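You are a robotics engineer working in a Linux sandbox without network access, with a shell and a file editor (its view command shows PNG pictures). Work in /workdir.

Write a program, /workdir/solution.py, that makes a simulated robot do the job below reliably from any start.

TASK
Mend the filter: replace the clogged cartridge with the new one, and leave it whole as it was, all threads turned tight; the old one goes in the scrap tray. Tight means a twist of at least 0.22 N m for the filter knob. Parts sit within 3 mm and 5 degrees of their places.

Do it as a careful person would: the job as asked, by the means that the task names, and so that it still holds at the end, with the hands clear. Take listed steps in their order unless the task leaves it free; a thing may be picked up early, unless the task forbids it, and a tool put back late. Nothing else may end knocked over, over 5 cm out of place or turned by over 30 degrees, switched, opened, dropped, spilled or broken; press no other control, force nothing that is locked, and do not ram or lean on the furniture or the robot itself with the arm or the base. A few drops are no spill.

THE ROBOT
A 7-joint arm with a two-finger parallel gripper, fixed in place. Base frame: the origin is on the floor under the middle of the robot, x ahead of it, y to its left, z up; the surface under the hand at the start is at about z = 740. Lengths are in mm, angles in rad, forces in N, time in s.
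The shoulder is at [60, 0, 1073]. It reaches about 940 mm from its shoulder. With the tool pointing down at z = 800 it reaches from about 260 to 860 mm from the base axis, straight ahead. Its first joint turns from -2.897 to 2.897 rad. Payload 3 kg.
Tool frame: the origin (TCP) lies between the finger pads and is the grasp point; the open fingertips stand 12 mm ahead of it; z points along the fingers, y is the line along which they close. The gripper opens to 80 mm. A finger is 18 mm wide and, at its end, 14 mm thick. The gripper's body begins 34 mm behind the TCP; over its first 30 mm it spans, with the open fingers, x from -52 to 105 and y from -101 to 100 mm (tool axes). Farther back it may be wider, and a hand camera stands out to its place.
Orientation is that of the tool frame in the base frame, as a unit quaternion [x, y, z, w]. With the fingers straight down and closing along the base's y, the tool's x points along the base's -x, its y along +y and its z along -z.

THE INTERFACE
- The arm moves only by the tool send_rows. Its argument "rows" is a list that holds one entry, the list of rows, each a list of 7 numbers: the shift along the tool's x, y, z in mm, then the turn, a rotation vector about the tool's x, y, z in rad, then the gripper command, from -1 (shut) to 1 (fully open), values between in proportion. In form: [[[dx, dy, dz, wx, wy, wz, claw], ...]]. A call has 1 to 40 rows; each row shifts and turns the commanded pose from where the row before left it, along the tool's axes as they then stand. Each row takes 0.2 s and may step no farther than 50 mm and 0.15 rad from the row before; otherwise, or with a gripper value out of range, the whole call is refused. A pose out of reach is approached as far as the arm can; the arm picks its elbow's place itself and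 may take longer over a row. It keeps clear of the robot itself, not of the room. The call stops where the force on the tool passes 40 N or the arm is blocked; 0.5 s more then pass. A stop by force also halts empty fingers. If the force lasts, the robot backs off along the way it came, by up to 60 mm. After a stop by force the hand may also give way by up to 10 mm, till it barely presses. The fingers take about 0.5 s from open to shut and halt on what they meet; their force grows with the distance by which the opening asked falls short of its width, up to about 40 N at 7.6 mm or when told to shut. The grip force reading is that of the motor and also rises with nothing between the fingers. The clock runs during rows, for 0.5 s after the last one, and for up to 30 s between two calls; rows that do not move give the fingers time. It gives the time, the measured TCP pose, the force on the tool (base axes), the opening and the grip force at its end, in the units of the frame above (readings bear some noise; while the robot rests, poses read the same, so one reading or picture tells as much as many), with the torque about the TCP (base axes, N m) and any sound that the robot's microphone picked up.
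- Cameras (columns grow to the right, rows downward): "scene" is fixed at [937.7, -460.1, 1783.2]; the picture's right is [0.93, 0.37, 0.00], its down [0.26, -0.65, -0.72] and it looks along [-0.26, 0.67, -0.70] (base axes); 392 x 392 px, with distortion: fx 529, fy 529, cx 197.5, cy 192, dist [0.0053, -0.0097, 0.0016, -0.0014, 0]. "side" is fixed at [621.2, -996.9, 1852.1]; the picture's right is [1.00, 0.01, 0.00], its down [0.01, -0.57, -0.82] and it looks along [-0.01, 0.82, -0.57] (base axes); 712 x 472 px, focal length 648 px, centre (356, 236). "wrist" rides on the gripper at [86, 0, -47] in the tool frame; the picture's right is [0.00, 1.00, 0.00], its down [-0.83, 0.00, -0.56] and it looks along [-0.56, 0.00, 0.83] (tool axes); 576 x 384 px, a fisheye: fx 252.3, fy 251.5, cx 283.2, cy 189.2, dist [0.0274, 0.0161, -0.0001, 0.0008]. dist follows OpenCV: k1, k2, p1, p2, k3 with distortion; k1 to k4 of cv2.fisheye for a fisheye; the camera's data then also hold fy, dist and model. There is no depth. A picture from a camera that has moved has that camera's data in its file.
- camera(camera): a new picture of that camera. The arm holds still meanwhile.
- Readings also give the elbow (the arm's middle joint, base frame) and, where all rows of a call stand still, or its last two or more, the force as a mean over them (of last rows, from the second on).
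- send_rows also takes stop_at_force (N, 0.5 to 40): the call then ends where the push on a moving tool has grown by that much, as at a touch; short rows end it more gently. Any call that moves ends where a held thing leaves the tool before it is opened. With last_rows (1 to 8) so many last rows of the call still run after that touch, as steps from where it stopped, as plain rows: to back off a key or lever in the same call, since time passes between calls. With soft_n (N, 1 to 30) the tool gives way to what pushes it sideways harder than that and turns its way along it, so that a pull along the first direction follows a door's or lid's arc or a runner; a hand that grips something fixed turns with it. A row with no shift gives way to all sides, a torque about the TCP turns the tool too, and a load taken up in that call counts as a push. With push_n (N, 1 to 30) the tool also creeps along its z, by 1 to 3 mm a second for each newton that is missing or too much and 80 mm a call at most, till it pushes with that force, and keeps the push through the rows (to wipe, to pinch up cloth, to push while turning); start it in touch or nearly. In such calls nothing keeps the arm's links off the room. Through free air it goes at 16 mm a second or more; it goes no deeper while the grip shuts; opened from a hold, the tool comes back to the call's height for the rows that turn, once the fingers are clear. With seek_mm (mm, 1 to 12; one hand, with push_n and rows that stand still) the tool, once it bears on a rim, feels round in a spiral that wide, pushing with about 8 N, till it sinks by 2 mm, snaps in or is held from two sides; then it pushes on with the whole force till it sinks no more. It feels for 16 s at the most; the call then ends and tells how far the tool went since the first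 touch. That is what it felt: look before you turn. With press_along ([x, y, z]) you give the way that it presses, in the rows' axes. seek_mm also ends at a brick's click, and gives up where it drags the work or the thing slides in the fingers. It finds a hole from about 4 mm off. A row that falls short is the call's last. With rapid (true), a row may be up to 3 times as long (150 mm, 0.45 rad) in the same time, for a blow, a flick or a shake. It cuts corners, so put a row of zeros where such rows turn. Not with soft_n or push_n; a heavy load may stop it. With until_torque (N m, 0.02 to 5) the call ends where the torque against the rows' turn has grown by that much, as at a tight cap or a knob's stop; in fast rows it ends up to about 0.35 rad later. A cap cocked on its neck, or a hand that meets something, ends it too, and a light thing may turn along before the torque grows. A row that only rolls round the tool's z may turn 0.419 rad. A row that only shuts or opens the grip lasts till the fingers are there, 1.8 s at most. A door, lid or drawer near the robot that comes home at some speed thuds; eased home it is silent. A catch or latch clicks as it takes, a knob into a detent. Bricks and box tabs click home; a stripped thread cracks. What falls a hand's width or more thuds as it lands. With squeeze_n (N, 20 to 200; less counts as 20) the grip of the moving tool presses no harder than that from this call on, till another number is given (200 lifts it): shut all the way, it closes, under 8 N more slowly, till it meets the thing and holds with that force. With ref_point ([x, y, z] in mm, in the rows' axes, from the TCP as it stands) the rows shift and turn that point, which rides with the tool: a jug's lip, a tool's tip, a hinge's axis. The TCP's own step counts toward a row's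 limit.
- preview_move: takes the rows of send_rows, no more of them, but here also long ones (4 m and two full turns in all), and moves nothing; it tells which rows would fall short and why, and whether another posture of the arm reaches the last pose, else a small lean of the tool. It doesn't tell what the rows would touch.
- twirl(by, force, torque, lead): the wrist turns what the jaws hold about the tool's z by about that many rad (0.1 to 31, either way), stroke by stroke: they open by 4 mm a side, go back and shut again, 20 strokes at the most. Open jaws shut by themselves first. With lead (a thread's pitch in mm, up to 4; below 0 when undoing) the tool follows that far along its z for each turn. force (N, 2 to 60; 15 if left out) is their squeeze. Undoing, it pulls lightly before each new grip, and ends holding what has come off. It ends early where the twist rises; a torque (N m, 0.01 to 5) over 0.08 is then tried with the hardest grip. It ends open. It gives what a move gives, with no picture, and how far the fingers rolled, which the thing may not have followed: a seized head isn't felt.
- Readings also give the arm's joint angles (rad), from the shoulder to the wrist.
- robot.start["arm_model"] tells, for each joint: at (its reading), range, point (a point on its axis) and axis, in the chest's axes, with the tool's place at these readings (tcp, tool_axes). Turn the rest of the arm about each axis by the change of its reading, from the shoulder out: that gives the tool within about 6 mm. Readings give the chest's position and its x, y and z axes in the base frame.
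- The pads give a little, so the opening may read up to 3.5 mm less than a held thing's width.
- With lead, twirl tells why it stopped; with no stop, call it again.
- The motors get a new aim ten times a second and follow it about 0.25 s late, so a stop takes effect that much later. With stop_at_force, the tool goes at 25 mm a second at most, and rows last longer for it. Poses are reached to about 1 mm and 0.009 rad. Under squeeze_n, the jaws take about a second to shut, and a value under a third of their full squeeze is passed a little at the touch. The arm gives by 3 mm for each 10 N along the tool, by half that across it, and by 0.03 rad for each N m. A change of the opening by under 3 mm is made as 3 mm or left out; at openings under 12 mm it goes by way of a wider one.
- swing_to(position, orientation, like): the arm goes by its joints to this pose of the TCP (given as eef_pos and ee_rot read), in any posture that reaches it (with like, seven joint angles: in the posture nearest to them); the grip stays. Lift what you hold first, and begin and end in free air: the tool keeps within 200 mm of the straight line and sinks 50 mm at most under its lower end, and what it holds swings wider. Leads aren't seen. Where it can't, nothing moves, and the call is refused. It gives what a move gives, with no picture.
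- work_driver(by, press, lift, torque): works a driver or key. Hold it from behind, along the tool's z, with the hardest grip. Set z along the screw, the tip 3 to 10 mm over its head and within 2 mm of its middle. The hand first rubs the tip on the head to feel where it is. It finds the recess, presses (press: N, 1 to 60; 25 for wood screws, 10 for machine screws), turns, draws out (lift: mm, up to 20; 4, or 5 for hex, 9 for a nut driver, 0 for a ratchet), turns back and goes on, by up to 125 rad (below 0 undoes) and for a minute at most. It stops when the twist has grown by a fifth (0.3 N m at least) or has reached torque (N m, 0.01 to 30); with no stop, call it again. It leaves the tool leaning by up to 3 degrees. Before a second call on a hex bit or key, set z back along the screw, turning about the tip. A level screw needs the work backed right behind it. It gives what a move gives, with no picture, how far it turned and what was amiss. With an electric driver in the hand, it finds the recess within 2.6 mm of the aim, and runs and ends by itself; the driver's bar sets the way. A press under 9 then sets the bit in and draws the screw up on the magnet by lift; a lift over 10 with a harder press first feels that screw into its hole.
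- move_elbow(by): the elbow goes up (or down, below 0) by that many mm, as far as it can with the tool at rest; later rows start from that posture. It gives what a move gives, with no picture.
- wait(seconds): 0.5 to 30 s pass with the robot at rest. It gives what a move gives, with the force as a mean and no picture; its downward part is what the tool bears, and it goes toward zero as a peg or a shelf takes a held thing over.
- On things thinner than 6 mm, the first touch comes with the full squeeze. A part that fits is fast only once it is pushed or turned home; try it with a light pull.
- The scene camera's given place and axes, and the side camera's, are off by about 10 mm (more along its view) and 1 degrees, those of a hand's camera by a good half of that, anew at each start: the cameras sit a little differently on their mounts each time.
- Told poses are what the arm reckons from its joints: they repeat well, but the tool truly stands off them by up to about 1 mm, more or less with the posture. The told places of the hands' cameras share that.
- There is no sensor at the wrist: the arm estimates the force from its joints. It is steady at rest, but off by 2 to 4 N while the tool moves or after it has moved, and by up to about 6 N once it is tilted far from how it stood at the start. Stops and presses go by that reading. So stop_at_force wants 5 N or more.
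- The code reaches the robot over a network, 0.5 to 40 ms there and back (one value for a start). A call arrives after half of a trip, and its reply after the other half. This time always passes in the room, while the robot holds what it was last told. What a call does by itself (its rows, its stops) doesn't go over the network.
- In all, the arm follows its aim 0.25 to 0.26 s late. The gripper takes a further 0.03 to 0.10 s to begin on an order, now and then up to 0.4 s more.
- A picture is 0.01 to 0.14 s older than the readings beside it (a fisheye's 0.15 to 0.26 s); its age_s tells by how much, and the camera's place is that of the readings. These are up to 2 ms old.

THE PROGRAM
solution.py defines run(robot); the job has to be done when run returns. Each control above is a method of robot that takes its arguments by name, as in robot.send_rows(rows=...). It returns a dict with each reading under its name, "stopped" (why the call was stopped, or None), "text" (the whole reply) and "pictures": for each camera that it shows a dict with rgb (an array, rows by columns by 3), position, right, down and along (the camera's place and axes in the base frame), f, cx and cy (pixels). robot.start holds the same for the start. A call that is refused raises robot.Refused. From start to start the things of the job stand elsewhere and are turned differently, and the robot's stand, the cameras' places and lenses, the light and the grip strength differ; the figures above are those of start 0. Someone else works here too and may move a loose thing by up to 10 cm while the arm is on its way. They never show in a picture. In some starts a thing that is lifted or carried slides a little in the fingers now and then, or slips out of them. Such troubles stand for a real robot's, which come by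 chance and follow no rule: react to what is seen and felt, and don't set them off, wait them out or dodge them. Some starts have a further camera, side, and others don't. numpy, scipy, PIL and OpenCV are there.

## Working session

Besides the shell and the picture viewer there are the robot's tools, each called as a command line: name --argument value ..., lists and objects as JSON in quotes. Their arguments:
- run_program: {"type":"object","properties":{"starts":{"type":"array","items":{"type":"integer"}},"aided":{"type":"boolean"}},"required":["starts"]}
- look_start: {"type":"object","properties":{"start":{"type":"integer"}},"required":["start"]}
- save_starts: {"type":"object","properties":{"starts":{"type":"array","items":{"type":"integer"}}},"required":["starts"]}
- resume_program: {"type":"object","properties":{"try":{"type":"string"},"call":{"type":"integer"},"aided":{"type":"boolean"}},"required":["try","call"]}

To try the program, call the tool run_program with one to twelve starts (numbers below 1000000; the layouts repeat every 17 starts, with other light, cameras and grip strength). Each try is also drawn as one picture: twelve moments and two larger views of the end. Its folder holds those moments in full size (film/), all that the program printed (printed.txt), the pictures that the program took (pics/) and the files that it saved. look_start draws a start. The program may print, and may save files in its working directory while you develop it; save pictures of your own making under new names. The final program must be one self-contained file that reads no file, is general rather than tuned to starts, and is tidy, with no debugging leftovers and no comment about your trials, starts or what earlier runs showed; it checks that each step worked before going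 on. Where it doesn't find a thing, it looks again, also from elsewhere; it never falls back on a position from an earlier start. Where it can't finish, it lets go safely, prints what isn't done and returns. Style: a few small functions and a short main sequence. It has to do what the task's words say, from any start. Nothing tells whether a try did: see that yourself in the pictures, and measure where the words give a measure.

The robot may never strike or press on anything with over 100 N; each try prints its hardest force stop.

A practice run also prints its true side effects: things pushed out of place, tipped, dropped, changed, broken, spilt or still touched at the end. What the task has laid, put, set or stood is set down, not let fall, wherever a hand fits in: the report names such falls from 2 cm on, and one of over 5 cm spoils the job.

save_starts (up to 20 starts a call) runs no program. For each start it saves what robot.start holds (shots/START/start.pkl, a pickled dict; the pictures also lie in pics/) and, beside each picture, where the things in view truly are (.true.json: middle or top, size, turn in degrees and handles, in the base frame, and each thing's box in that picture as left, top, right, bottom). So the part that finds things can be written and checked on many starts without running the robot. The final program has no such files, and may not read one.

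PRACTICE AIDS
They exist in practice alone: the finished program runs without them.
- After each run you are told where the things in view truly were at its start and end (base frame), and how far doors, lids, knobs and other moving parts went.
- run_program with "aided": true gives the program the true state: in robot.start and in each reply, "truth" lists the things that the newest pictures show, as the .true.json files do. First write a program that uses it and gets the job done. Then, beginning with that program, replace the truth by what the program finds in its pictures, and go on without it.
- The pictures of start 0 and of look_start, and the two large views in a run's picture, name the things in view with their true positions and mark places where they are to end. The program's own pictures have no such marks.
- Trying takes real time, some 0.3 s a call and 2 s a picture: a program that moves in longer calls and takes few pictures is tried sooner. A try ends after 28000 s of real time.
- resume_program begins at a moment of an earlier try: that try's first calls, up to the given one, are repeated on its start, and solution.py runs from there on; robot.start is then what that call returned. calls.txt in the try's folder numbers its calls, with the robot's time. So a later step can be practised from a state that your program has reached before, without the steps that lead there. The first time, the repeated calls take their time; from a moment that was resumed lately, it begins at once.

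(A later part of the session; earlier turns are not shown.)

```bash
cd /workdir/dev && grep -l "leant\|hardest press" ../runs/*/log.txt | tr '\n' ' '; echo; for f in $(grep -l "leant\|hardest press" ../runs/0[2-5]*/log.txt); do echo "== $f"; n=$(grep -n "leant\|hardest press" $f | head -1 | cut -d: -f1); sed -n "$((n-9)),$((n+4))p" $f | grep -v "camera wrist" | cut -c1-420; done 2>&1 | head -150
```

```text
../runs/018_start5/log.txt ../runs/020_start13/log.txt ../runs/021_start13/log.txt ../runs/022_start13/log.txt ../runs/051_start102001/log.txt ../runs/051_start102008/log.txt ../runs/051_start102015/log.txt 
== ../runs/020_start13/log.txt
   = choose . housing . -> (Pose([579.5 124.9 840. ] yaw-az -40 tilt -85)) 
   = low_way . Pose([579.5 124.9 840. ] yaw-az -40 tilt -85) -> 165 165 165 160 111 111 111 110 105 108 111 115 118 118 118 118 129 140 150 161 171 171 
  #191 send 40r [ 66.6 -41.4 -76.5] c-1.00  t586.1 [587.3, 131.8, 895.9] F [3.0, -0.6, 0.9] Tz -0.09 gap 56.9  
  #192 send 8r [15.9 -9.1  0.4] c-1.00  t588.2 [579.7, 124.7, 910.8] F [1.2, 0.4, 0.3] Tz -0.03 gap 56.9  
     TRUE N[739.0, 266.0, 813.0] y163.0 t0 H[594.0, 119.0, 864.0] y-137.0 t22 K[600.0, 243.0, 754.0] y-167.0 t40 O[504.0, 343.0, 793.0] y-38.0 t0 T[500.0, 340.0, 752.0] y-38.0 t0
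   = check_hold . . -> None offset [ 1.75 -0.    2.32] tilt -106.3
>> stand . [579.53 124.93 740.  ]
  #194 send 7r [ 0.1  0.1 -1.5] c-1.00  t590.3 [581.1, 124.2, 910.7] F [1.2, -0.2, 2.2] Tz -0.05 gap 56.9  
  #195 send 27r [-76.8  -0.1 -22.5] c-1.00 {'stop_at_force': 7} t595.1 [581.0, 124.3, 851.9] F [0.0, -0.5, 4.2] Tz -0.22 gap 56.9 STOP stopped in row 22: the arm was blocked (hand on something outside) the wrist leant on something, up to 19 N | stops so far: 1
  #196 send 8r [-20.3  -0.1  -6.1] c-1.00 {'stop_at_force': 7} t596.3 [583.0, 123.5, 850.7] F [1.9, -2.7, 2.1] Tz -0.27 gap 56.9 STOP stopped in row 4: the arm was blocked (hand on something outside) the wrist leant on something, up to 32 N | stops so far: 2
  #197 send 7r [-19.8  -0.4  -3.7] c-1.00 {'stop_at_force': 7} t598.2 [583.0, 124.3, 846.8] F [2.7, -3.0, 1.8] Tz -0.39 gap 56.9 STOP stopped in row 7: the arm was blocked (hand on something outside) the wrist leant on something, up to 41 N | hardest press of base, trunk or arm so far: 39 N | stops so far: 3
  #198 send 2r [0. 0. 0.] c1.00  t599.4 [583.3, 124.7, 846.7] F [2.3, -2.3, 3.7] Tz -0.27 gap 79.8  the wrist leant on something, up to 8 N | hardest press of base, trunk or arm so far: 39 N | stops so far: 3
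  #199 send 5r [43.4  0.2 11.9] c1.00  t600.9 [583.1, 124.9, 891.2] F [2.2, -0.2, 2.9] Tz -0.17 gap 79.8  hardest press of base, trunk or arm so far: 39 N | stops so far: 3
== ../runs/021_start13/log.txt
   = spot_lying . LYING_HOUSING [..] -> (0.8427359724633132,[704.37 513.08 769.  ],[-0.92  0.39  0.  ]) 
   = spot_on_table . housing . -> ([704.37 513.08 769.  ],[-0.92  0.39  0.  ]) 
   = choose . housing . -> (Pose([711.7 509.9 769. ] yaw-az 143 tilt -50),Hold(housing [-5.1 -0.  -6.1] tilt 40 turn 0)) 
  #183 send 2r [0. 0. 0.] c1.00  t567.7 [670.8, 425.9, 930.1] F [-0.9, -0.3, 1.2] Tz -0.12 gap 79.8  
  #184 send 6r [  0.2  -0.1 -77.9] c1.00  t569.4 [670.5, 425.9, 1007.8] F [-0.5, -1.1, -0.1] Tz -0.01 gap 79.8  
  #185 send 30r [-56.2 -44.   16.4] c1.00  t575.9 [711.5, 509.9, 1008.1] F [-5.1, -0.5, -0.3] Tz -0.23 gap 79.8  
  #186 send 36r [-137.     0.2  115.4] c1.00 {'stop_at_force': 7} t583.6 [711.6, 510.0, 828.9] F [-2.7, -1.3, -2.2] Tz -0.07 gap 79.8  
  #187 send 4r [0.2 0.1 0. ] c1.00  t584.9 [712.1, 509.4, 829.0] F [-3.6, -0.8, -1.2] Tz -0.16 gap 79.8  
  #188 send 4r [-19.4  -0.6  15.8] c1.00  t586.2 [711.6, 510.0, 804.4] F [-3.8, 1.1, -0.8] Tz -0.26 gap 79.8  
  #189 send 12r [-27.    0.1  22.9] c1.00 {'stop_at_force': 7} t589.1 [712.3, 511.4, 771.1] F [-3.7, -0.9, -1.7] Tz -0.17 gap 79.8  the forearm leant on something, up to 11 N
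>> grasp . housing Hold(housing [-5.1 -0.  -6.1] tilt 40 turn 0)
  #190 send 2r [0. 0. 0.] c-1.00 {'squeeze_n': 30} t590.4 [712.0, 511.5, 771.3] F [-4.0, 4.0, 2.9] Tz -0.4 gap 58.0  the forearm leant on something, up to 14 N
>> park .
   = free_spot . housing -> [511.39 532.87 740.  ] 
== ../runs/022_start13/log.txt
   = free_spot . knob -> [607.42 152.88 740.  ] 
   = choose . knob . -> (Pose([609.8 149.6 762.4] yaw-az -70 tilt -55)) 
   = low_way . Pose([609.8 149.6 762.4] yaw-az -70 tilt -55) -> 80 80 79 79 79 82 85 85 85 90 90 90 85 91 98 105 111 111 111 
  #61 send 27r [ 41.  -16.  -74.2] c-1.00  t286.9 [610.1, 148.5, 851.6] F [-0.5, -1.2, 0.9] Tz -0.34 gap 37.0  
     TRUE N[745.0, 26.0, 789.0] y167.0 t0 H[739.0, 265.0, 818.0] y-45.0 t0 K[608.0, 152.0, 848.0] y-151.0 t100 O[739.0, 265.0, 813.0] y-45.0 t0 T[500.0, 340.0, 752.0] y-38.0 t0
   = check_hold . . -> None offset [ 4.65  0.   14.93] tilt -155.0
>> stand . [607.42 152.88 740.  ]
  #63 send 4r [0.6 0.4 0.9] c-1.00  t288.2 [609.5, 149.8, 851.5] F [-0.2, -1.5, 2.0] Tz -0.3 gap 37.0  
  #64 send 35r [-85.5   0.2  59.5] c-1.00 {'stop_at_force': 7} t295.0 [610.0, 149.5, 764.3] F [1.6, -2.3, 0.3] Tz -0.12 gap 37.0 STOP stopped in row 32: the arm was blocked the wrist leant on something, up to 20 N | stops so far: 1
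  #65 send 2r [0. 0. 0.] c0.48  t296.1 [611.4, 149.8, 765.5] F [1.6, -1.9, 1.7] Tz -0.1 gap 59.1  stops so far: 1
  #66 send 5r [ 36.7   0.  -26. ] c0.48  t297.6 [610.9, 149.9, 810.2] F [1.6, -1.1, -0.7] Tz -0.18 gap 59.1  stops so far: 1
>> look_down_on . knob
  #67 send 10r [ 161.4    0.  -114.3] c0.48  t300.1 [609.9, 150.2, 1008.3] F [1.8, -2.8, -0.8] Tz -0.12 gap 59.1  stops so far: 1
== ../runs/051_start102001/log.txt
  #122 send 40r [128.2 114.1 -85.1] c-1.00  t419.6 [597.5, 376.6, 898.1] F [-1.9, -0.6, -0.2] Tz 0.07 gap 42.6  
  #123 send 40r [ 77.5  20.9 103.4] c-1.00  t428.1 [502.6, 263.6, 914.2] F [-0.3, 0.6, -1.6] Tz 0.06 gap 42.6  
  #124 send 10r [ 23.9 -10.9  30.1] c-1.00  t430.7 [472.0, 246.9, 933.5] F [-0.1, 1.0, -1.2] Tz 0.21 gap 42.6  
     TRUE N[461.0, 246.0, 892.0] y44.0 t15 H[427.0, 379.0, 794.0] y-44.0 t0 K[286.0, 407.0, 751.0] y-37.0 t0 O[142.0, 611.0, 793.0] y-45.0 t0
   = check_hold . . -> None offset [ 5.98 -0.    0.52] tilt -95.0
>> stand . [477.61 247.58 740.  ]
  #126 send 4r [0.2 0.6 1.8] c-1.00  t432.1 [469.6, 247.2, 933.4] F [0.6, 1.2, -0.2] Tz 0.18 gap 42.6  
  #127 send 39r [-113.7    0.4    9.7] c-1.00 {'stop_at_force': 7} t439.5 [470.6, 246.7, 839.8] F [0.5, -0.6, -1.3] Tz 0.03 gap 42.6 STOP stopped in row 34: touch 
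  #128 send 7r [-20.4   0.7   2.3] c-1.00 {'stop_at_force': 7} t440.9 [472.9, 248.5, 838.0] F [0.2, 0.3, -1.3] Tz 0.25 gap 42.6 STOP stopped in row 5: the arm was blocked (hand on something outside) the wrist leant on something, up to 45 N | hardest press of base, trunk or arm so far: 44 N | stops so far: 1
  #129 send 7r [-18.4  -1.    4.4] c-1.00 {'stop_at_force': 7} t442.4 [473.7, 248.8, 836.5] F [0.2, 0.1, -0.5] Tz 0.21 gap 42.6 STOP stopped in row 5: the arm was blocked (hand on something outside) the wrist leant on something, up to 46 N | hardest press of base, trunk or arm so far: 46 N | stops so far: 2
  #130 send 6r [-16.8  -1.4   5.2] c-1.00 {'stop_at_force': 7} t444.0 [474.6, 248.9, 836.4] F [0.2, 0.4, -1.5] Tz -0.01 gap 42.6 STOP stopped in row 5: touch the wrist leant on something, up to 45 N | hardest press of base, trunk or arm so far: 46 N | stops so far: 2
  #131 send 2r [0. 0. 0.] c0.65  t445.1 [474.6, 248.4, 837.7] F [0.7, 0.9, -0.5] Tz 0.04 gap 65.7  the wrist leant on something, up to 19 N | hardest press of base, trunk or arm so far: 46 N | stops so far: 2
  #132 send 5r [44.8  0.2 -4. ] c0.65  t446.6 [473.8, 248.7, 879.4] F [0.0, 0.9, 0.2] Tz 0.25 gap 65.7  the wrist leant on something, up to 19 N | hardest press of base, trunk or arm so far: 46 N | stops so far: 2
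== ../runs/051_start102008/log.txt
  #131 send 4r [-1.4 -0.6  0.8] c1.00  t426.7 [762.7, -12.6, 822.5] F [-2.2, 0.9, 0.2] Tz 0.08 gap 79.6  
  #132 send 4r [ 6.7  0.2 24.6] c1.00  t428.0 [762.4, -12.8, 796.5] F [-0.5, 0.2, 0.3] Tz 0.01 gap 79.6  
  #133 send 12r [ 8.8 -0.1 33.3] c1.00 {'stop_at_force': 7} t430.9 [762.5, -12.4, 761.7] F [-1.6, 0.9, -0.1] Tz 0.17 gap 79.6  
>> grasp . new cartridge Hold(new cartridge [ 5.8  0.  -1.6] tilt -75 turn 0)
  #134 send 2r [0. 0. 0.] c-1.00 {'squeeze_n': 30} t432.7 [762.5, -12.6, 761.8] F [-1.6, 0.9, -0.1] Tz 0.18 gap 43.2  
>> park .
   = free_spot . new cartridge -> [793.91 -61.52 740.  ] 
   = choose . new cartridge . -> (Pose([793.9 -61.5 832. ] yaw-az 90 tilt -75)) 
   = way bow -0: 52 60 67 74 81 87 93 98 103 107 111 113 115 117 117 117 117 117 117
  #135 send 24r [ 34.5 -38.  -72.1] c-1.00  t438.1 [793.4, -61.3, 857.5] F [-2.4, 2.8, 0.8] Tz 0.3 gap 43.1  the wrist leant on something, up to 5 N
     TRUE N[793.0, -64.0, 814.0] y-113.0 t2 H[630.0, 138.0, 794.0] y-45.0 t0 K[722.0, 46.0, 751.0] y-58.0 t0 O[657.0, 322.0, 793.0] y-47.0 t0 T[653.0, 317.0, 752.0] y-34.0 t0
   = check_hold . . -> None offset [ 5.93 -0.   -2.15] tilt -74.6
>> stand . [793.91 -61.52 740.  ]
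== ../runs/051_start102015/log.txt
   = free_spot . new cartridge -> [590.65 181.12 740.  ] 
   = choose . new cartridge . -> (Pose([590.7 181.1 791.9] yaw-az 40 tilt -75)) 
   = way bow -0: 74 74 67 58 61 64 66 69 71 72 74 82 82 82 76 76 76 76 76
  #140 send 26r [  0.8  -1.6 -52.4] c-1.00  t457.1 [591.1, 181.1, 815.6] F [0.2, 0.9, 1.4] Tz -0.38 gap 43.0  
     TRUE N[590.0, 180.0, 816.0] y113.0 t9 H[787.0, 26.0, 794.0] y-46.0 t0 K[676.0, 90.0, 751.0] y-53.0 t0 O[556.0, 368.0, 793.0] y-46.0 t0 T[556.0, 360.0, 752.0] y-51.0 t0
   = check_hold . . -> None offset [48.81 -0.   -4.27] tilt -85.0
>> stand . [590.65 181.12 740.  ]
  #142 send 4r [0.1 0.4 0.2] c-1.00  t458.4 [591.2, 181.2, 815.6] F [0.4, 0.8, 1.4] Tz -0.39 gap 43.0  
  #143 send 13r [-37.2   0.4  10.3] c-1.00 {'stop_at_force': 7} t461.3 [594.7, 184.7, 793.3] F [-1.1, 0.9, -1.0] Tz -0.16 gap 43.0 STOP stopped in row 12: the arm was blocked (forearm on something outside) the forearm leant on something, up to 45 N | hardest press of base, trunk or arm so far: 45 N | stops so far: 1
  #144 send 2r [0. 0. 0.] c0.65  t462.4 [594.8, 184.8, 792.9] F [-1.7, 1.1, -0.6] Tz -0.11 gap 66.0  the forearm leant on something, up to 6 N | hardest press of base, trunk or arm so far: 45 N | stops so far: 1
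  #145 send 5r [ 43.2  -0.2 -12.6] c0.65  t463.9 [594.7, 184.3, 837.7] F [-1.0, -0.3, -0.9] Tz -0.26 gap 66.0  the forearm leant on something, up to 6 N | hardest press of base, trunk or arm so far: 45 N | stops so far: 1
>> look_down_on . new cartridge
  #146 send 9r [163.7  -0.3 -47. ] c0.65  t466.2 [594.7, 184.0, 1007.6] F [0.1, -0.9, 0.3] Tz -0.4 gap 66.0  hardest press of base, trunk or arm so far: 45 N | stops so far: 1
```

```bash
cd /workdir/dev; ls; cat build.sh; wc -l p*.py; cat p1_head.py
```

```text
KU.pkl
KV.pkl
M.pkl
MM.pkl
arm2.py
bak
base.py
build.sh
cal.py
count.txt
e1.py
e2.py
e3.py
e4.py
e5.py
e6.py
e7.py
ed.py
final.py
final_013.py
geo.py
geo2.py
geo3.py
ls.py
m_scene.png
m_sidea.png
m_sideb.png
m_wrista.png
m_wristb.png
mc.py
mont.py
mov.py
p1_head.py
p2_vision.py
p3_arm.py
p4_job.py
rec.py
shim.py
show.py
sum.py
t0.py
t1.py
t10.py
t11.py
t12.py
t13.py
t14.py
t15.py
t16.py
t17.py
t18.py
t19.py
t2.py
t20.py
t21.py
t22.py
t23.py
t24.py
t25.py
t26.py
t27.py
t3.py
t30.py
t31.py
t32.py
t33.py
t34.py
t35.py
t36.npy
t36.py
t37.npy
t37.py
t38.py
t39.py
t4.py
t40.py
t41.py
t42.py
t43.py
t5.py
t6.py
t7.py
t8.py
t9.py
top.py
v.png
vis.py
x_drop.py
x_drop2.py
x_env.py
x_knob.py
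x_near.py
x_tw.py
zoom.py
#!/bin/bash
cd /workdir/dev
cat p1_head.py p2_vision.py p3_arm.py p4_job.py > final.py
if [ "$1" = final ]; then cp final.py ../solution.py; else cat final.py shim.py $2 > ../solution.py; fi
python -c "compile(open('/workdir/solution.py').read(),'s','exec')"; wc -l final.py
  254 p1_head.py
  313 p2_vision.py
  318 p3_arm.py
  515 p4_job.py
 1400 total
"""Replace the clogged cartridge of the water filter.

The knob is unscrewed and parked, the housing is parked, the old cartridge goes in the scrap
tray, the new one goes on the rod, and housing and knob go back on. Every part is found afresh
with the wrist camera, which is first calibrated on the filter's lid. Lengths are in mm.
"""
from dataclasses import dataclass, field
from itertools import product

import cv2
import numpy as np
from scipy import ndimage
from scipy.optimize import least_squares
from scipy.spatial.transform import Rotation

UP = np.array([0.0, 0.0, 1.0])
SHOULDER = np.array([60.0, 0.0, 1073.0])
TABLE = 740.0
SEAT = TABLE + 24          # floor of the filter base, under housing and cartridge
RING_TOP = TABLE + 33      # blue ring around that floor
LID_TOP = TABLE + 132      # top of the seated housing
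ROD_TOP = TABLE + 146
TRAY_FLOOR = TABLE + 4
TRAY_RIM = TABLE + 25
TRAVEL = TABLE + 268       # hand height at which a held part clears everything on the table
PITCH = 1.0                # of the knob's thread
THREAD = 6.0               # how far the knob screws down
KNOB_TOP = LID_TOP + 22    # when it is screwed down
TIGHT = 0.38               # N m, a safe margin over the 0.22 asked for
SQUEEZE = 30               # N, for carrying
TOUCH = 7                  # N
PLAY = 22                  # by which the fingers open wider than a part
CLEAR = 15                 # by which a carried part passes over things
CLUTTER = 100              # height allowed for unknown things on the table
ATTEMPTS = 10
TURNS = np.radians(np.arange(-100, 196, 10))    # of the hand, that the wrist's range allows
TILTS = np.radians(np.arange(-50, 51, 5))
SKEWS = np.radians([0, -12, 12, -24, 24, -36, 36])    # of the hand against a lying part
BOWS = (0, -0.25, 0.25, -0.5, 0.5)                    # of the ways on which a part may be carried
STILL = (0, 0, 0, 0, 0, 0)
EDGE_BIAS = 0.45           # px by which blur moves the outline of a dark part inward


class Trouble(Exception):
    """A step went wrong in a way that another attempt may mend."""


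# ---------------------------------------------------------------- geometry

def heading(angle):
    return np.array([np.cos(angle), np.sin(angle), 0.0])


def azimuth(point):
    return np.arctan2(point[1] - SHOULDER[1], point[0] - SHOULDER[0])


def at(point, z):
    return np.array([point[0], point[1], z], float)


def apart(a, b):
    return np.hypot(a[..., 0] - b[..., 0], a[..., 1] - b[..., 1])


def turned(vector, angle):
    return Rotation.from_rotvec(angle * UP).apply(vector)


def arc(radius, z, first=-165, last=165, count=12):
    angle = np.radians(np.linspace(first, last, count))
    return np.stack([radius * np.cos(angle), radius * np.sin(angle), np.full(count, z)], -1)


def band(radius, *heights):
    return np.concatenate([arc(radius, z, -70, 70, 7) for z in heights])


def flanks(radius, *heights):
    return np.concatenate([arc(radius, z, -90, 90, 2) for z in heights])


def grid(centre, half, step):
    steps = np.arange(-half, half + step / 2, step)
    x, y = np.meshgrid(steps, steps, indexing="ij")
    return centre + np.stack([x, y, 0 * x], -1)


def area(centre, half):
    return grid(centre, half, 2.0 if half < 350 else 4.0).reshape(-1, 3)


def ramp(value, low, high):
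    return np.clip((value - low) / (high - low), 0, 1)


def lean_of(yaw, tilt):
    """The rotation vector that swings downward fingertips by tilt toward the heading yaw."""
    return tilt * np.cross(heading(yaw), UP)


def tool_axes(yaw, lean):
    """Fingers down and closing across the heading yaw, then turned by the rotation vector lean."""
    return (Rotation.from_rotvec(lean) * Rotation.from_euler("ZY", [yaw, np.pi])).as_matrix()


def lean_toward(direction):
    """The level rotation vector that turns UP into direction."""
    pivot = np.cross(UP, direction)
    return pivot / (np.linalg.norm(pivot) + 1e-9) * np.arctan2(np.linalg.norm(pivot), direction[2])


def lean_axes(pose):
    """Axes of a part whose pose is (x, y, z of its top's middle, lean about x, lean about y)."""
    return Rotation.from_rotvec([pose[3], pose[4], 0.0]).as_matrix()


# ---------------------------------------------------------------- the parts

@dataclass
class Shape:
    """A round part as cameras see it, measured from the middle of its top."""
    profile: list              # (radius, z) of the coloured rim whose outline is fitted
    marks: list                # (colour, present, points), with x toward the camera
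    colour: str = "blue"
    cover: tuple = None        # (radius, low, high) of a cylinder that hides some of the rim
    ripple: float = 0.0        # how far the rim strays from a circle
    least: float = 0.55        # share of the outline that has to be seen


LID_PROFILE = [(27, 0), (29, -2), (29, -8)]
CAP_PROFILE = [(21.7, 0), (22, -0.3), (22, -7.7)]
CAP_MARKS = [("blue", True, np.r_[arc(14.5, 0), arc(19.5, 0)]),
             ("blue", False, arc(27, -2, 60, 300)),
             ("dark", True, arc(4, 0) + [3, 0, 0])]
KNOBBED_MARKS = [("blue", True, arc(25.5, -0.5, -100, 100)),
                 ("blue", False, np.r_[arc(35, -3, 60, 120, 6), arc(35, -3, 240, 300, 6),
                                       arc(33, -12, -50, 50, 6)]),
                 ("blue", False, arc(12, 0, 80, 280))]
RING_PROFILE = [(36, 0), (36, -7.5)]

KNOBBED_LID = Shape(LID_PROFILE, KNOBBED_MARKS, cover=(21, 0, 24))
WHOLE_FILTER = Shape(LID_PROFILE, KNOBBED_MARKS + [
    ("dark", True, arc(12, 17)),
    ("blue", True, arc(34, RING_TOP - LID_TOP - 2, -50, 50)),
    ("blue", False, arc(49, SEAT - LID_TOP, -80, 80))])
LID = Shape(LID_PROFILE, [("blue", True, np.r_[arc(16, 0), arc(26, 0)]),
                          ("blue", False, np.r_[arc(34, -2, 60, 300), arc(33, -12, -50, 50, 6)])])
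OLD_CAP = Shape(CAP_PROFILE, CAP_MARKS + [("brown", True, arc(21, -35, -45, 45))])
NEW_CAP = Shape(CAP_PROFILE, CAP_MARKS + [("brown", False, arc(21, -35, -45, 45)),
                                          ("blue", False, arc(21, -35, -45, 45))])
BARE_RING = Shape(RING_PROFILE, [("blue", True, arc(33.5, 0, -110, 110)),
                                 ("blue", False, arc(43, -8, -110, 110)),
                                 ("blue", False, arc(18, -9, -35, 35))])
FILLED_RING = Shape(RING_PROFILE, [("blue", True, arc(33.5, 0, -80, 80)),
                                   ("blue", False, arc(43, -8, -90, 90)),
                                   ("blue", False, arc(22, 14, -45, 45))], cover=(24, 0, 92))
KNOB_PROFILE = [(17.6, -3), (17.6, -14.5)]
KNOB = Shape(KNOB_PROFILE,
             [("black", True, np.r_[arc(8, 0), arc(14, -3)]),
              ("blue", False, arc(12, 0)),
              ("black", False, np.r_[arc(25, -3, 60, 300), arc(26, -16, -60, 60, 6)])],
             colour="black", ripple=1.8, least=0.6)
KNOB_ON_LID = Shape(KNOB_PROFILE, [("soot", True, np.r_[arc(8, 0), arc(14, -3)]),
                                   ("soot", False, arc(23, -3, 60, 300))])
LYING_MARKS = [("bluish", True, band(22, -3.5)), ("bluish", True, band(22, -94.5)),
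               ("blue", False, band(21, -10, -88)), ("bluish", False, flanks(26, -4, -94)),
               ("teal", False, flanks(27, -30, -68))]
LYING_OLD = Shape(CAP_PROFILE, LYING_MARKS + [("brown", True, band(21, -30, -68))])
LYING_NEW = Shape(CAP_PROFILE, LYING_MARKS + [("brown", False, band(21, -30, -68)),
                                              ("bluish", False, band(21, -30, -68))])
LYING_HOUSING = Shape(LID_PROFILE, [
    ("bluish", True, band(29, -3)), ("bluish", False, flanks(33, -2, -6)),
    ("teal", True, flanks(22, -45, -70, -95)), ("teal", False, flanks(32, -45, -70, -95)),
    ("blue", False, band(28, -35))])
LYING_KNOB = Shape(KNOB_PROFILE, [
    ("black", True, flanks(14, -5, -9, -12)), ("black", True, flanks(7, -3, -10, -19)),
    ("black", False, flanks(15, -18, -20)), ("black", False, flanks(22, -6, -12)),
    ("black", False, flanks(4, 4)), ("black", False, flanks(4, -26))], colour="black")
SPOUT = np.array([(47, 78), (58, 94), (72, 100), (86, 94), (96, 80), (99, 68)], float)  # radius, z


@dataclass(eq=False)
class Part:
    """A part to be handled, with its top and its axis (zero if in doubt) as last seen."""
    name: str
    shape: Shape
    lying: Shape
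    width: float
    height: float
    depth: float               # of the grasp point under its top
    home: float                # height of its top when it is set on the filter
    top: np.ndarray = None
    up: np.ndarray = field(default_factory=UP.copy)
    spin: float = 0.0          # by which the hand has turned it

    @property
    def upright(self):
        return self.up[2] > 0.9

    @property
    def middle(self):
        return self.top - self.up * self.height / 2

    @property
    def opening(self):
        """Of the fingers, to go round it."""
        return min(self.width + PLAY, 80) if abs(self.up[2]) > 0.9 else 80

    def doubt(self):
        """Stop counting on the part being upright."""
        self.up, self.spin = 0 * UP if self.upright else self.up, 0.0


@dataclass
class Pose:
    """A pose of the hand; see tool_axes and lean_of."""
    pos: np.ndarray
    yaw: float
    tilt: float = 0.0

    @property
    def lean(self):
        return lean_of(self.yaw, self.tilt)

    @property
    def axes(self):
        return tool_axes(self.yaw, self.lean)

    def at(self, z):
        return Pose(at(self.pos, z), self.yaw, self.tilt)


@dataclass
class Hold:
    """A part in the hand."""
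    part: Part
    offset: np.ndarray         # of its top, in tool axes
    tilt: float                # of the hand, at which the part is upright
    turn: float = 0.0          # from there to the tilt at which the part is to be set down

    def points(self):
        """Points on the part, in tool axes."""
        radius, height = self.part.width / 2, self.part.height
        points = np.concatenate([arc(r, z) for r in (radius, radius / 2)
                                 for z in (0, -height / 2, -height)])
        return self.offset + points @ Pose(UP, 0.0, self.tilt).axes

    def resting(self, floor, yaw):
        """The pose of the hand in which the part rests on the point floor."""
        pose = Pose(floor, yaw, self.tilt + self.turn)
        points = self.points() @ pose.axes.T
        pose.pos = floor - at(points.mean(0), points[:, 2].min())
        return pose
```

```bash
cd /workdir/dev; cat p3_arm.py
```

```text
# ---------------------------------------------------------------- moving

class Arm:
    """Moves the hand, keeps its latest readings, and notices when a held part is lost."""

    def __init__(self, robot):
        self.robot = robot
        self.claw = 1.0
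        self.hold = None
        self.mount = np.zeros(6)
        self.read(robot.start)

    def read(self, reply):
        self.pos = np.array(reply["eef_pos"], float)
        self.axes = Rotation.from_quat(reply["ee_rot"]).as_matrix()
        self.gap, self.stopped = reply["finger_gap"], reply["stopped"] or ""
        self.force, self.twist = np.array(reply["wrist_force"]), reply["wrist_torque"][2]
        self.lean = lean_toward(-self.axes[:, 2])
        left = Rotation.from_rotvec(-self.lean).apply(self.axes[:, 1])
        yaw = np.arctan2(-left[0], left[1])
        wound = azimuth(self.pos) - reply["joint angles"][6]
        yaw += 2 * np.pi * np.round((wound - yaw) / (2 * np.pi))
        if self.hold:
            self.hold.part.spin += yaw - self.yaw
        self.yaw, self.tilt = yaw, self.lean @ lean_of(yaw, 1)
        if self.hold and (self.gap < self.hold.part.width - 9 or "left the tool" in self.stopped):
            part = self.hold.part
            part.top, part.up = at(self.held_top(), TABLE + part.height), self.held_up()
            part.doubt()
            self.hold = None
            raise Trouble(f"the {part.name} slipped out of the fingers")

    def pose(self):
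        return Pose(self.pos, self.yaw, self.tilt)

    def held_top(self):
        return self.pos + self.axes @ self.hold.offset

    def held_up(self):
        fallen = self.tilt - self.hold.tilt
        return UP if abs(fallen) < 0.3 else np.cos(fallen) * UP - np.sin(fallen) * heading(self.yaw)

    def send(self, rows, **options):
        for first in range(0, len(rows), 40):
            batch = [[*map(float, row), self.claw] for row in rows[first:first + 40]]
            self.read(self.robot.send_rows(rows=[batch], **options))
            if self.stopped:
                break

    def rows_through(self, poses, step):
        """Rows that lead straight from each pose to the next."""
        pos, yaw, lean, axes, rows = self.pos, self.yaw, self.lean, self.axes, []
        for pose in poses:
            shift, spin, swing = pose.pos - pos, pose.yaw - yaw, pose.lean - lean
            turn = np.hypot(spin, np.linalg.norm(swing))
            count = int(np.ceil(max(np.linalg.norm(shift) / step, turn / 0.1, 1)))
            for share in np.arange(1, count + 1) / count:
                after = tool_axes(yaw + share * spin, lean + share * swing)
                rows.append([*(shift @ axes / count),
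                             *Rotation.from_matrix(axes.T @ after).as_rotvec()])
                axes = after
            pos, yaw, lean = pose.pos, pose.yaw, pose.lean
        return rows

    def turn_to(self, pose):
        return np.hypot(pose.yaw - self.yaw, np.linalg.norm(pose.lean - self.lean))

    def move(self, pose, via=(), within=3.0):
        """Go to a pose through free air."""
        for _ in range(3):
            self.send(self.rows_through([*via, pose], 12 if self.hold else 30) + [STILL] * 3)
            error, via = np.linalg.norm(pose.pos - self.pos) + 60 * self.turn_to(pose), ()
            if error < within or self.stopped:
                break
        if error > 8:
            raise Trouble(f"the arm fell short of a pose ({self.stopped or 'out of reach'})")

    def rise(self, z=TRAVEL):
        if self.pos[2] < z - 3:
            self.move(self.pose().at(z), within=6)

    def travel(self, pose):
        """Go to a pose by way of the height that clears everything, and feel the way down."""
        if apart(self.pos, pose.pos) > 6 or self.turn_to(pose) > 0.1:
            self.rise()
            if pose.pos[2] < TRAVEL:
                self.move(pose.at(TRAVEL), within=6)
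        if pose.pos[2] < self.pos[2] - 10 and self.lower(pose, pose.pos[2], step=5):
            raise Trouble("the hand met something on its way down")
        self.move(pose)

    def lower(self, pose, lowest, expected=None, step=3):
        """Go down under pose to the height lowest or to a touch, and tell whether it touched.
        A light touch that comes higher than expected only counts once it repeats."""
        before = np.inf
        for _ in range(5):
            self.send(self.rows_through([pose.at(lowest)], step), stop_at_force=TOUCH)
            if not self.stopped:
                return False
            if (before - self.pos[2] < 1 or np.linalg.norm(self.force) > 2 * TOUCH
                    or expected and self.pos[2] < expected + 2):
                break
            before = self.pos[2]
        return True

    def feel_in(self):
        """Feel round for the rod under a held part that bears on it."""
        self.send([STILL] * 4, push_n=8, seek_mm=5, press_along=(-UP @ self.axes).tolist())

    def open(self, gap):
        self.hold, self.claw = None, min(gap / 40 - 1, 1.0)
        self.send([STILL] * 2)

    def shut(self, squeeze):
        self.claw = -1.0
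        self.send([STILL] * 2, squeeze_n=squeeze)

    def twirl(self, **options):
        reply = self.robot.twirl(force=30, **options)
        self.read(reply)
        return reply["fingers rolled"]

    def look(self, camera="wrist"):
        picture = self.robot.camera(camera=camera)["pictures"][camera]
        return View(picture, self.mount if camera == "wrist" else np.zeros(6))


BODY = np.concatenate([
    [(x, y, z) for x in (-32, -11, 11, 32) for y in np.linspace(-101, 101, 11) for z in (-34, -64)],
    [(x, y, z) for x, z in ((-53, -45), (-53, -70), (50, -45), (70, -45), (97, -50), (110, -69))
     for y in (-24, 0, 24)],
    arc(60, -95), arc(75, -130), arc(85, -168, count=16), arc(100, -207, count=16)])
WRIST = np.r_[arc(100, -30), arc(50, -65)]
UPPER_ARM, FOREARM = 327, 393


def wrist_of(pose):
    """The middle of the arm's wrist with the hand in this pose, and by how much the hand is then
    bent down from the forearm."""
    tool = pose.axes[:, 2]
    flange = pose.pos - 207 * tool
    ahead = heading(azimuth(flange))
    slope = np.arctan2(-tool[2], tool @ ahead)
    wrist = flange - 88 * (np.sin(slope) * ahead + np.cos(slope) * UP)
    far, low = apart(wrist, SHOULDER), SHOULDER[2] - wrist[2]
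    span = np.hypot(far, low)
    corner = np.arccos(min((FOREARM ** 2 - UPPER_ARM ** 2 + span ** 2) / (2 * FOREARM * span), 1))
    return wrist, slope - np.arctan2(low, far) - corner - 0.21


def hand_points(pose, gap):
    """Points on the fingers, the gripper's body, its camera and the wrist."""
    fingers = [(x, side * (gap / 2 + out), z) for x in (-9, 9) for side in (-1, 1)
               for out, z in ((0, 12), (14, 12), (22, -8), (34, -26))]
    return np.r_[pose.pos + np.r_[fingers, BODY] @ pose.axes.T, wrist_of(pose)[0] + WRIST]


def above_table(pose):
    """Whether the hand in this pose keeps off the table."""
    return pose.pos[2] > TABLE + 15 and (pose.pos[2] + BODY @ pose.axes[2]).min() > TABLE + 3


def grips(part, tilts):
    """The ways to grasp a part, as (cost, pose, hold). A fallen part is to be turned toward
    upright as far as the table lets the hand go, or else just to be laid in the open. If the hand
    comes askew to a lying part, the closing fingers swing it into line."""
    yaws = azimuth(part.top) + TURNS
    ways = [(yaw, 0) for yaw in yaws]
    if abs(part.up[2]) < 0.9:
        along = np.arctan2(part.up[1], part.up[0]) + np.pi * np.arange(-3, 4)
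        ways = [(yaw + skew, skew) for yaw, skew in product(along, SKEWS)
                if yaws[0] <= yaw + skew <= yaws[-1]
                and (part.width + 18 * abs(np.sin(skew))) / np.cos(skew) < 72]
    depths = [part.depth] + ([] if part.upright else [part.height / 2, part.height - 12])
    for depth, (yaw, skew), tilt in product(depths, ways, tilts):
        pose, up = Pose(part.top - depth * part.up, yaw, tilt), turned(part.up, skew)
        top, fallen = pose.pos + depth * up, np.arctan2(-up @ heading(yaw), up[2])
        short = max(TABLE + 15.5 - pose.pos[2], 0) / np.cos(tilt)
        pose.pos = pose.pos - short * pose.axes[:, 2]
        hold = Hold(part, (top - pose.pos) @ pose.axes, tilt - fallen)
        if short > 7 or not above_table(pose) or hold.points()[:, 2].min() < -32:
            continue
        for most in np.radians([90, 80, 0]):
            hold.turn = fallen - np.clip(fallen, -most, most)
            if part.upright or above_table(hold.resting(at(part.top, TABLE), yaw)):
                break
        cost = strain(tilt) + strain(hold.tilt + hold.turn) + 4 * abs(hold.turn) + 8 * abs(skew)
        yield cost, pose, hold


def strain(tilt):
    """The cost of tilting the hand; its camera's side is the more bulky."""
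    return (abs(tilt) + tilt ** 2 / 2) * (1.2 if tilt > 0 else 0.8)


def reach_margin(pose):
    """How far the pose is inside what the arm can reach without bending its wrist far back."""
    tool = pose.axes[:, 2]
    flange = pose.pos - 207 * tool - SHOULDER
    across = np.linalg.norm(np.cross(flange, tool))
    return min(710 - np.hypot(across - 88, flange @ tool), np.hypot(*flange[:2]) - 240,
               80 * (wrist_of(pose)[1] + 0.42))


class Bench:
    """What is known of the work place."""

    def __init__(self, arm):
        self.arm = arm
        self.knob = Part("knob", KNOB, LYING_KNOB, 37, 22, 6, KNOB_TOP)
        self.housing = Part("housing", LID, LYING_HOUSING, 58, 108, 8, LID_TOP)
        self.old = Part("clogged cartridge", OLD_CAP, LYING_OLD, 44, 98, 6, SEAT + 98)
        self.new = Part("new cartridge", NEW_CAP, LYING_NEW, 44, 98, 6, SEAT + 98)
        self.stack = [self.old, self.housing, self.knob]
        self.axis = self.spout = self.table = self.tray = None
        self.wound = 0.0           # rad by which the knob has been screwed back on
        self.bad_spots = []        # where a part could not be set down
        self.random, self.variety = np.random.default_rng(0), 0.0

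    def loose_parts(self):
        return [part for part in (self.knob, self.housing, self.old, self.new)
                if part.top is not None and part not in self.stack]

    def obstacles(self, handled):
        """Upright cylinders (x, y, top, radius) around all known things but the handled part."""
        posts = [(*at(self.axis, RING_TOP), 62), (*at(self.axis, ROD_TOP), 12)]
        posts += [(*at(self.axis + r * self.spout, TABLE + z + 7), 9) for r, z in SPOUT]
        posts += [(*point, 3) for point in self.tray]
        for part in self.stack + self.loose_parts():
            top = at(self.axis, part.home) if part in self.stack else part.top
            ends = np.linspace(top, top - part.height * part.up, 3)
            ends[:, 2] += 0 if part.upright else part.width / 2
            posts += [(*end, part.width / 2) for end in ends if part is not handled]
        return np.array(posts)

    def in_sight(self, part, view, places):
        """At which of these places the view could show the part on the table, past other things.
        The knob is looked for only against the bare table, since many things resemble it."""
        least_room = -5 if part is self.knob else -40
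        seen = (self.table.before(places) > 5) & (self.table.room_at(places) > least_room)
        if part is self.knob:
            rays = places - view.pos
            places = view.pos + rays * (TABLE - view.pos[2]) / rays[..., 2:]
        for x, y, z, radius in self.obstacles(part):
            if radius > 15:
                foot = np.array([x, y, 0])
                seen &= ~behind(places - foot, view.pos - foot, radius + 3, TABLE, z)
        return seen

    def choose(self, part, options):
        """Of the options (cost, pose, ...) the one that leaves the hand most at ease.
        Only where nothing else fits may it overhang clutter, or a board that leans away."""
        posts, best, least = self.obstacles(part), None, np.inf
        for cost, pose, *rest in options:
            points, others = hand_points(pose, part.opening), posts[apart(posts, pose.pos) > 15]
            gaps = np.maximum(apart(points[:, None], others) - others[:, 3],
                              points[:, 2:] - others[:, 2])
            before, above = self.table.before(points), points[:, 2] - TABLE
            room = min(gaps.min(), (before + 0.5 * above).min(),
                       reach_margin(pose) + 10, reach_margin(pose.at(TRAVEL)) + 10)
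            cluttered = (self.table.room_at(points) < 8) & (above < CLUTTER)
            cost += (max(18 - room, 0) / 8 + np.clip(10 - before.min(), 0, 30) / 10
                     + cluttered.sum() / 8 + abs(pose.yaw - azimuth(pose.pos)) / 8
                     + self.random.random() * self.variety)
            if room > 2 and cost < least:
                best, least = (pose, *rest), cost
        if best is None:
            raise Trouble(f"there is no room for the hand with the {part.name}")
        return best

    def low_way(self, goal, bow):
        """Poses that take the held part over goal, on a way bowed sideways by this share of its
        length, and no higher than it takes to clear everything, so that it would not fall far."""
        arm, start = self.arm, self.arm.pose()
        posts, aside = self.obstacles(arm.hold.part), 4 * bow * np.cross(UP, goal.pos - start.pos)
        length = apart(start.pos, goal.pos) * np.hypot(1, 4 * bow)
        first, last = (np.r_[at(pose.pos, 0), pose.yaw, pose.tilt] for pose in (start, goal))
        way, heights = [], []
        for share in np.linspace(0, 1, int(max(length / 14, arm.turn_to(goal) / 0.09)) + 2):
            x = first + share * (last - first)
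            pose = Pose(x[:3] + share * (1 - share) * aside, *x[3:])
            points = np.r_[pose.pos + arm.hold.points() @ pose.axes.T, hand_points(pose, arm.gap)]
            over = apart(points[:, None], posts) < posts[:, 3] + CLEAR
            ground = np.max([np.where(over, posts[:, 2], TABLE + 8).max(1),
                             TABLE + CLUTTER * (self.table.room_at(points) < CLEAR),
                             TABLE + 2 * (CLEAR - self.table.before(points))], 0)
            way.append(pose)
            heights.append(min((ground + CLEAR - points[:, 2]).max(), TRAVEL))
        heights[-1] = max(heights[-1], goal.pos[2] + CLEAR)
        return [pose.at(z) for pose, z in zip(way, ndimage.maximum_filter1d(heights, 3))]

    def hazard(self, way):
        """How far and how high a way takes the held part. Height counts most near the spout,
        since the hand could not get at a part that tumbled there."""
        points = np.array([pose.pos for pose in way])
        falls = np.maximum(points[:, 2] - TABLE - self.arm.hold.part.height, 0)
        weights = 0.1 + ramp(apart(points, self.axis + 130 * self.spout), 200, 60)
        strained = np.array([reach_margin(pose) < -8 for pose in way])
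        return apart(points[1:], points[:-1]) @ (20 + falls * weights + 1000 * strained)[1:]

    def viewpoint(self, point, z):
        """An upright pose at height z from which the wrist camera sees point."""
        pos = at(SHOULDER, z) + heading(azimuth(point)) * np.clip(apart(point, SHOULDER), 330, 775)
        if self.table:
            pos -= self.table.behind * max(130 - self.table.before(pos), 0)
        return Pose(pos, azimuth(point))

    def free_spot(self, part):
        """A near place on the bare table, with room for the hand all round, to stand a part on."""
        cells, posts = self.table.cells, self.obstacles(part)
        room = np.min([self.table.room, self.table.before(cells) - 60,
                       apart(cells, self.tray.mean(0)) - 70,
                       (apart(cells[:, :, None], posts) - posts[:, 3]).min(-1),
                       *(apart(cells, place) + 50 for place in self.bad_spots)], 0)
        room[np.abs(apart(cells, SHOULDER) - 540) > 200] = 0
        worth = np.minimum(room, 110) - (apart(cells, self.axis) + apart(cells, self.arm.pos)) / 20
        return cells.reshape(-1, 3)[worth.argmax()]
```

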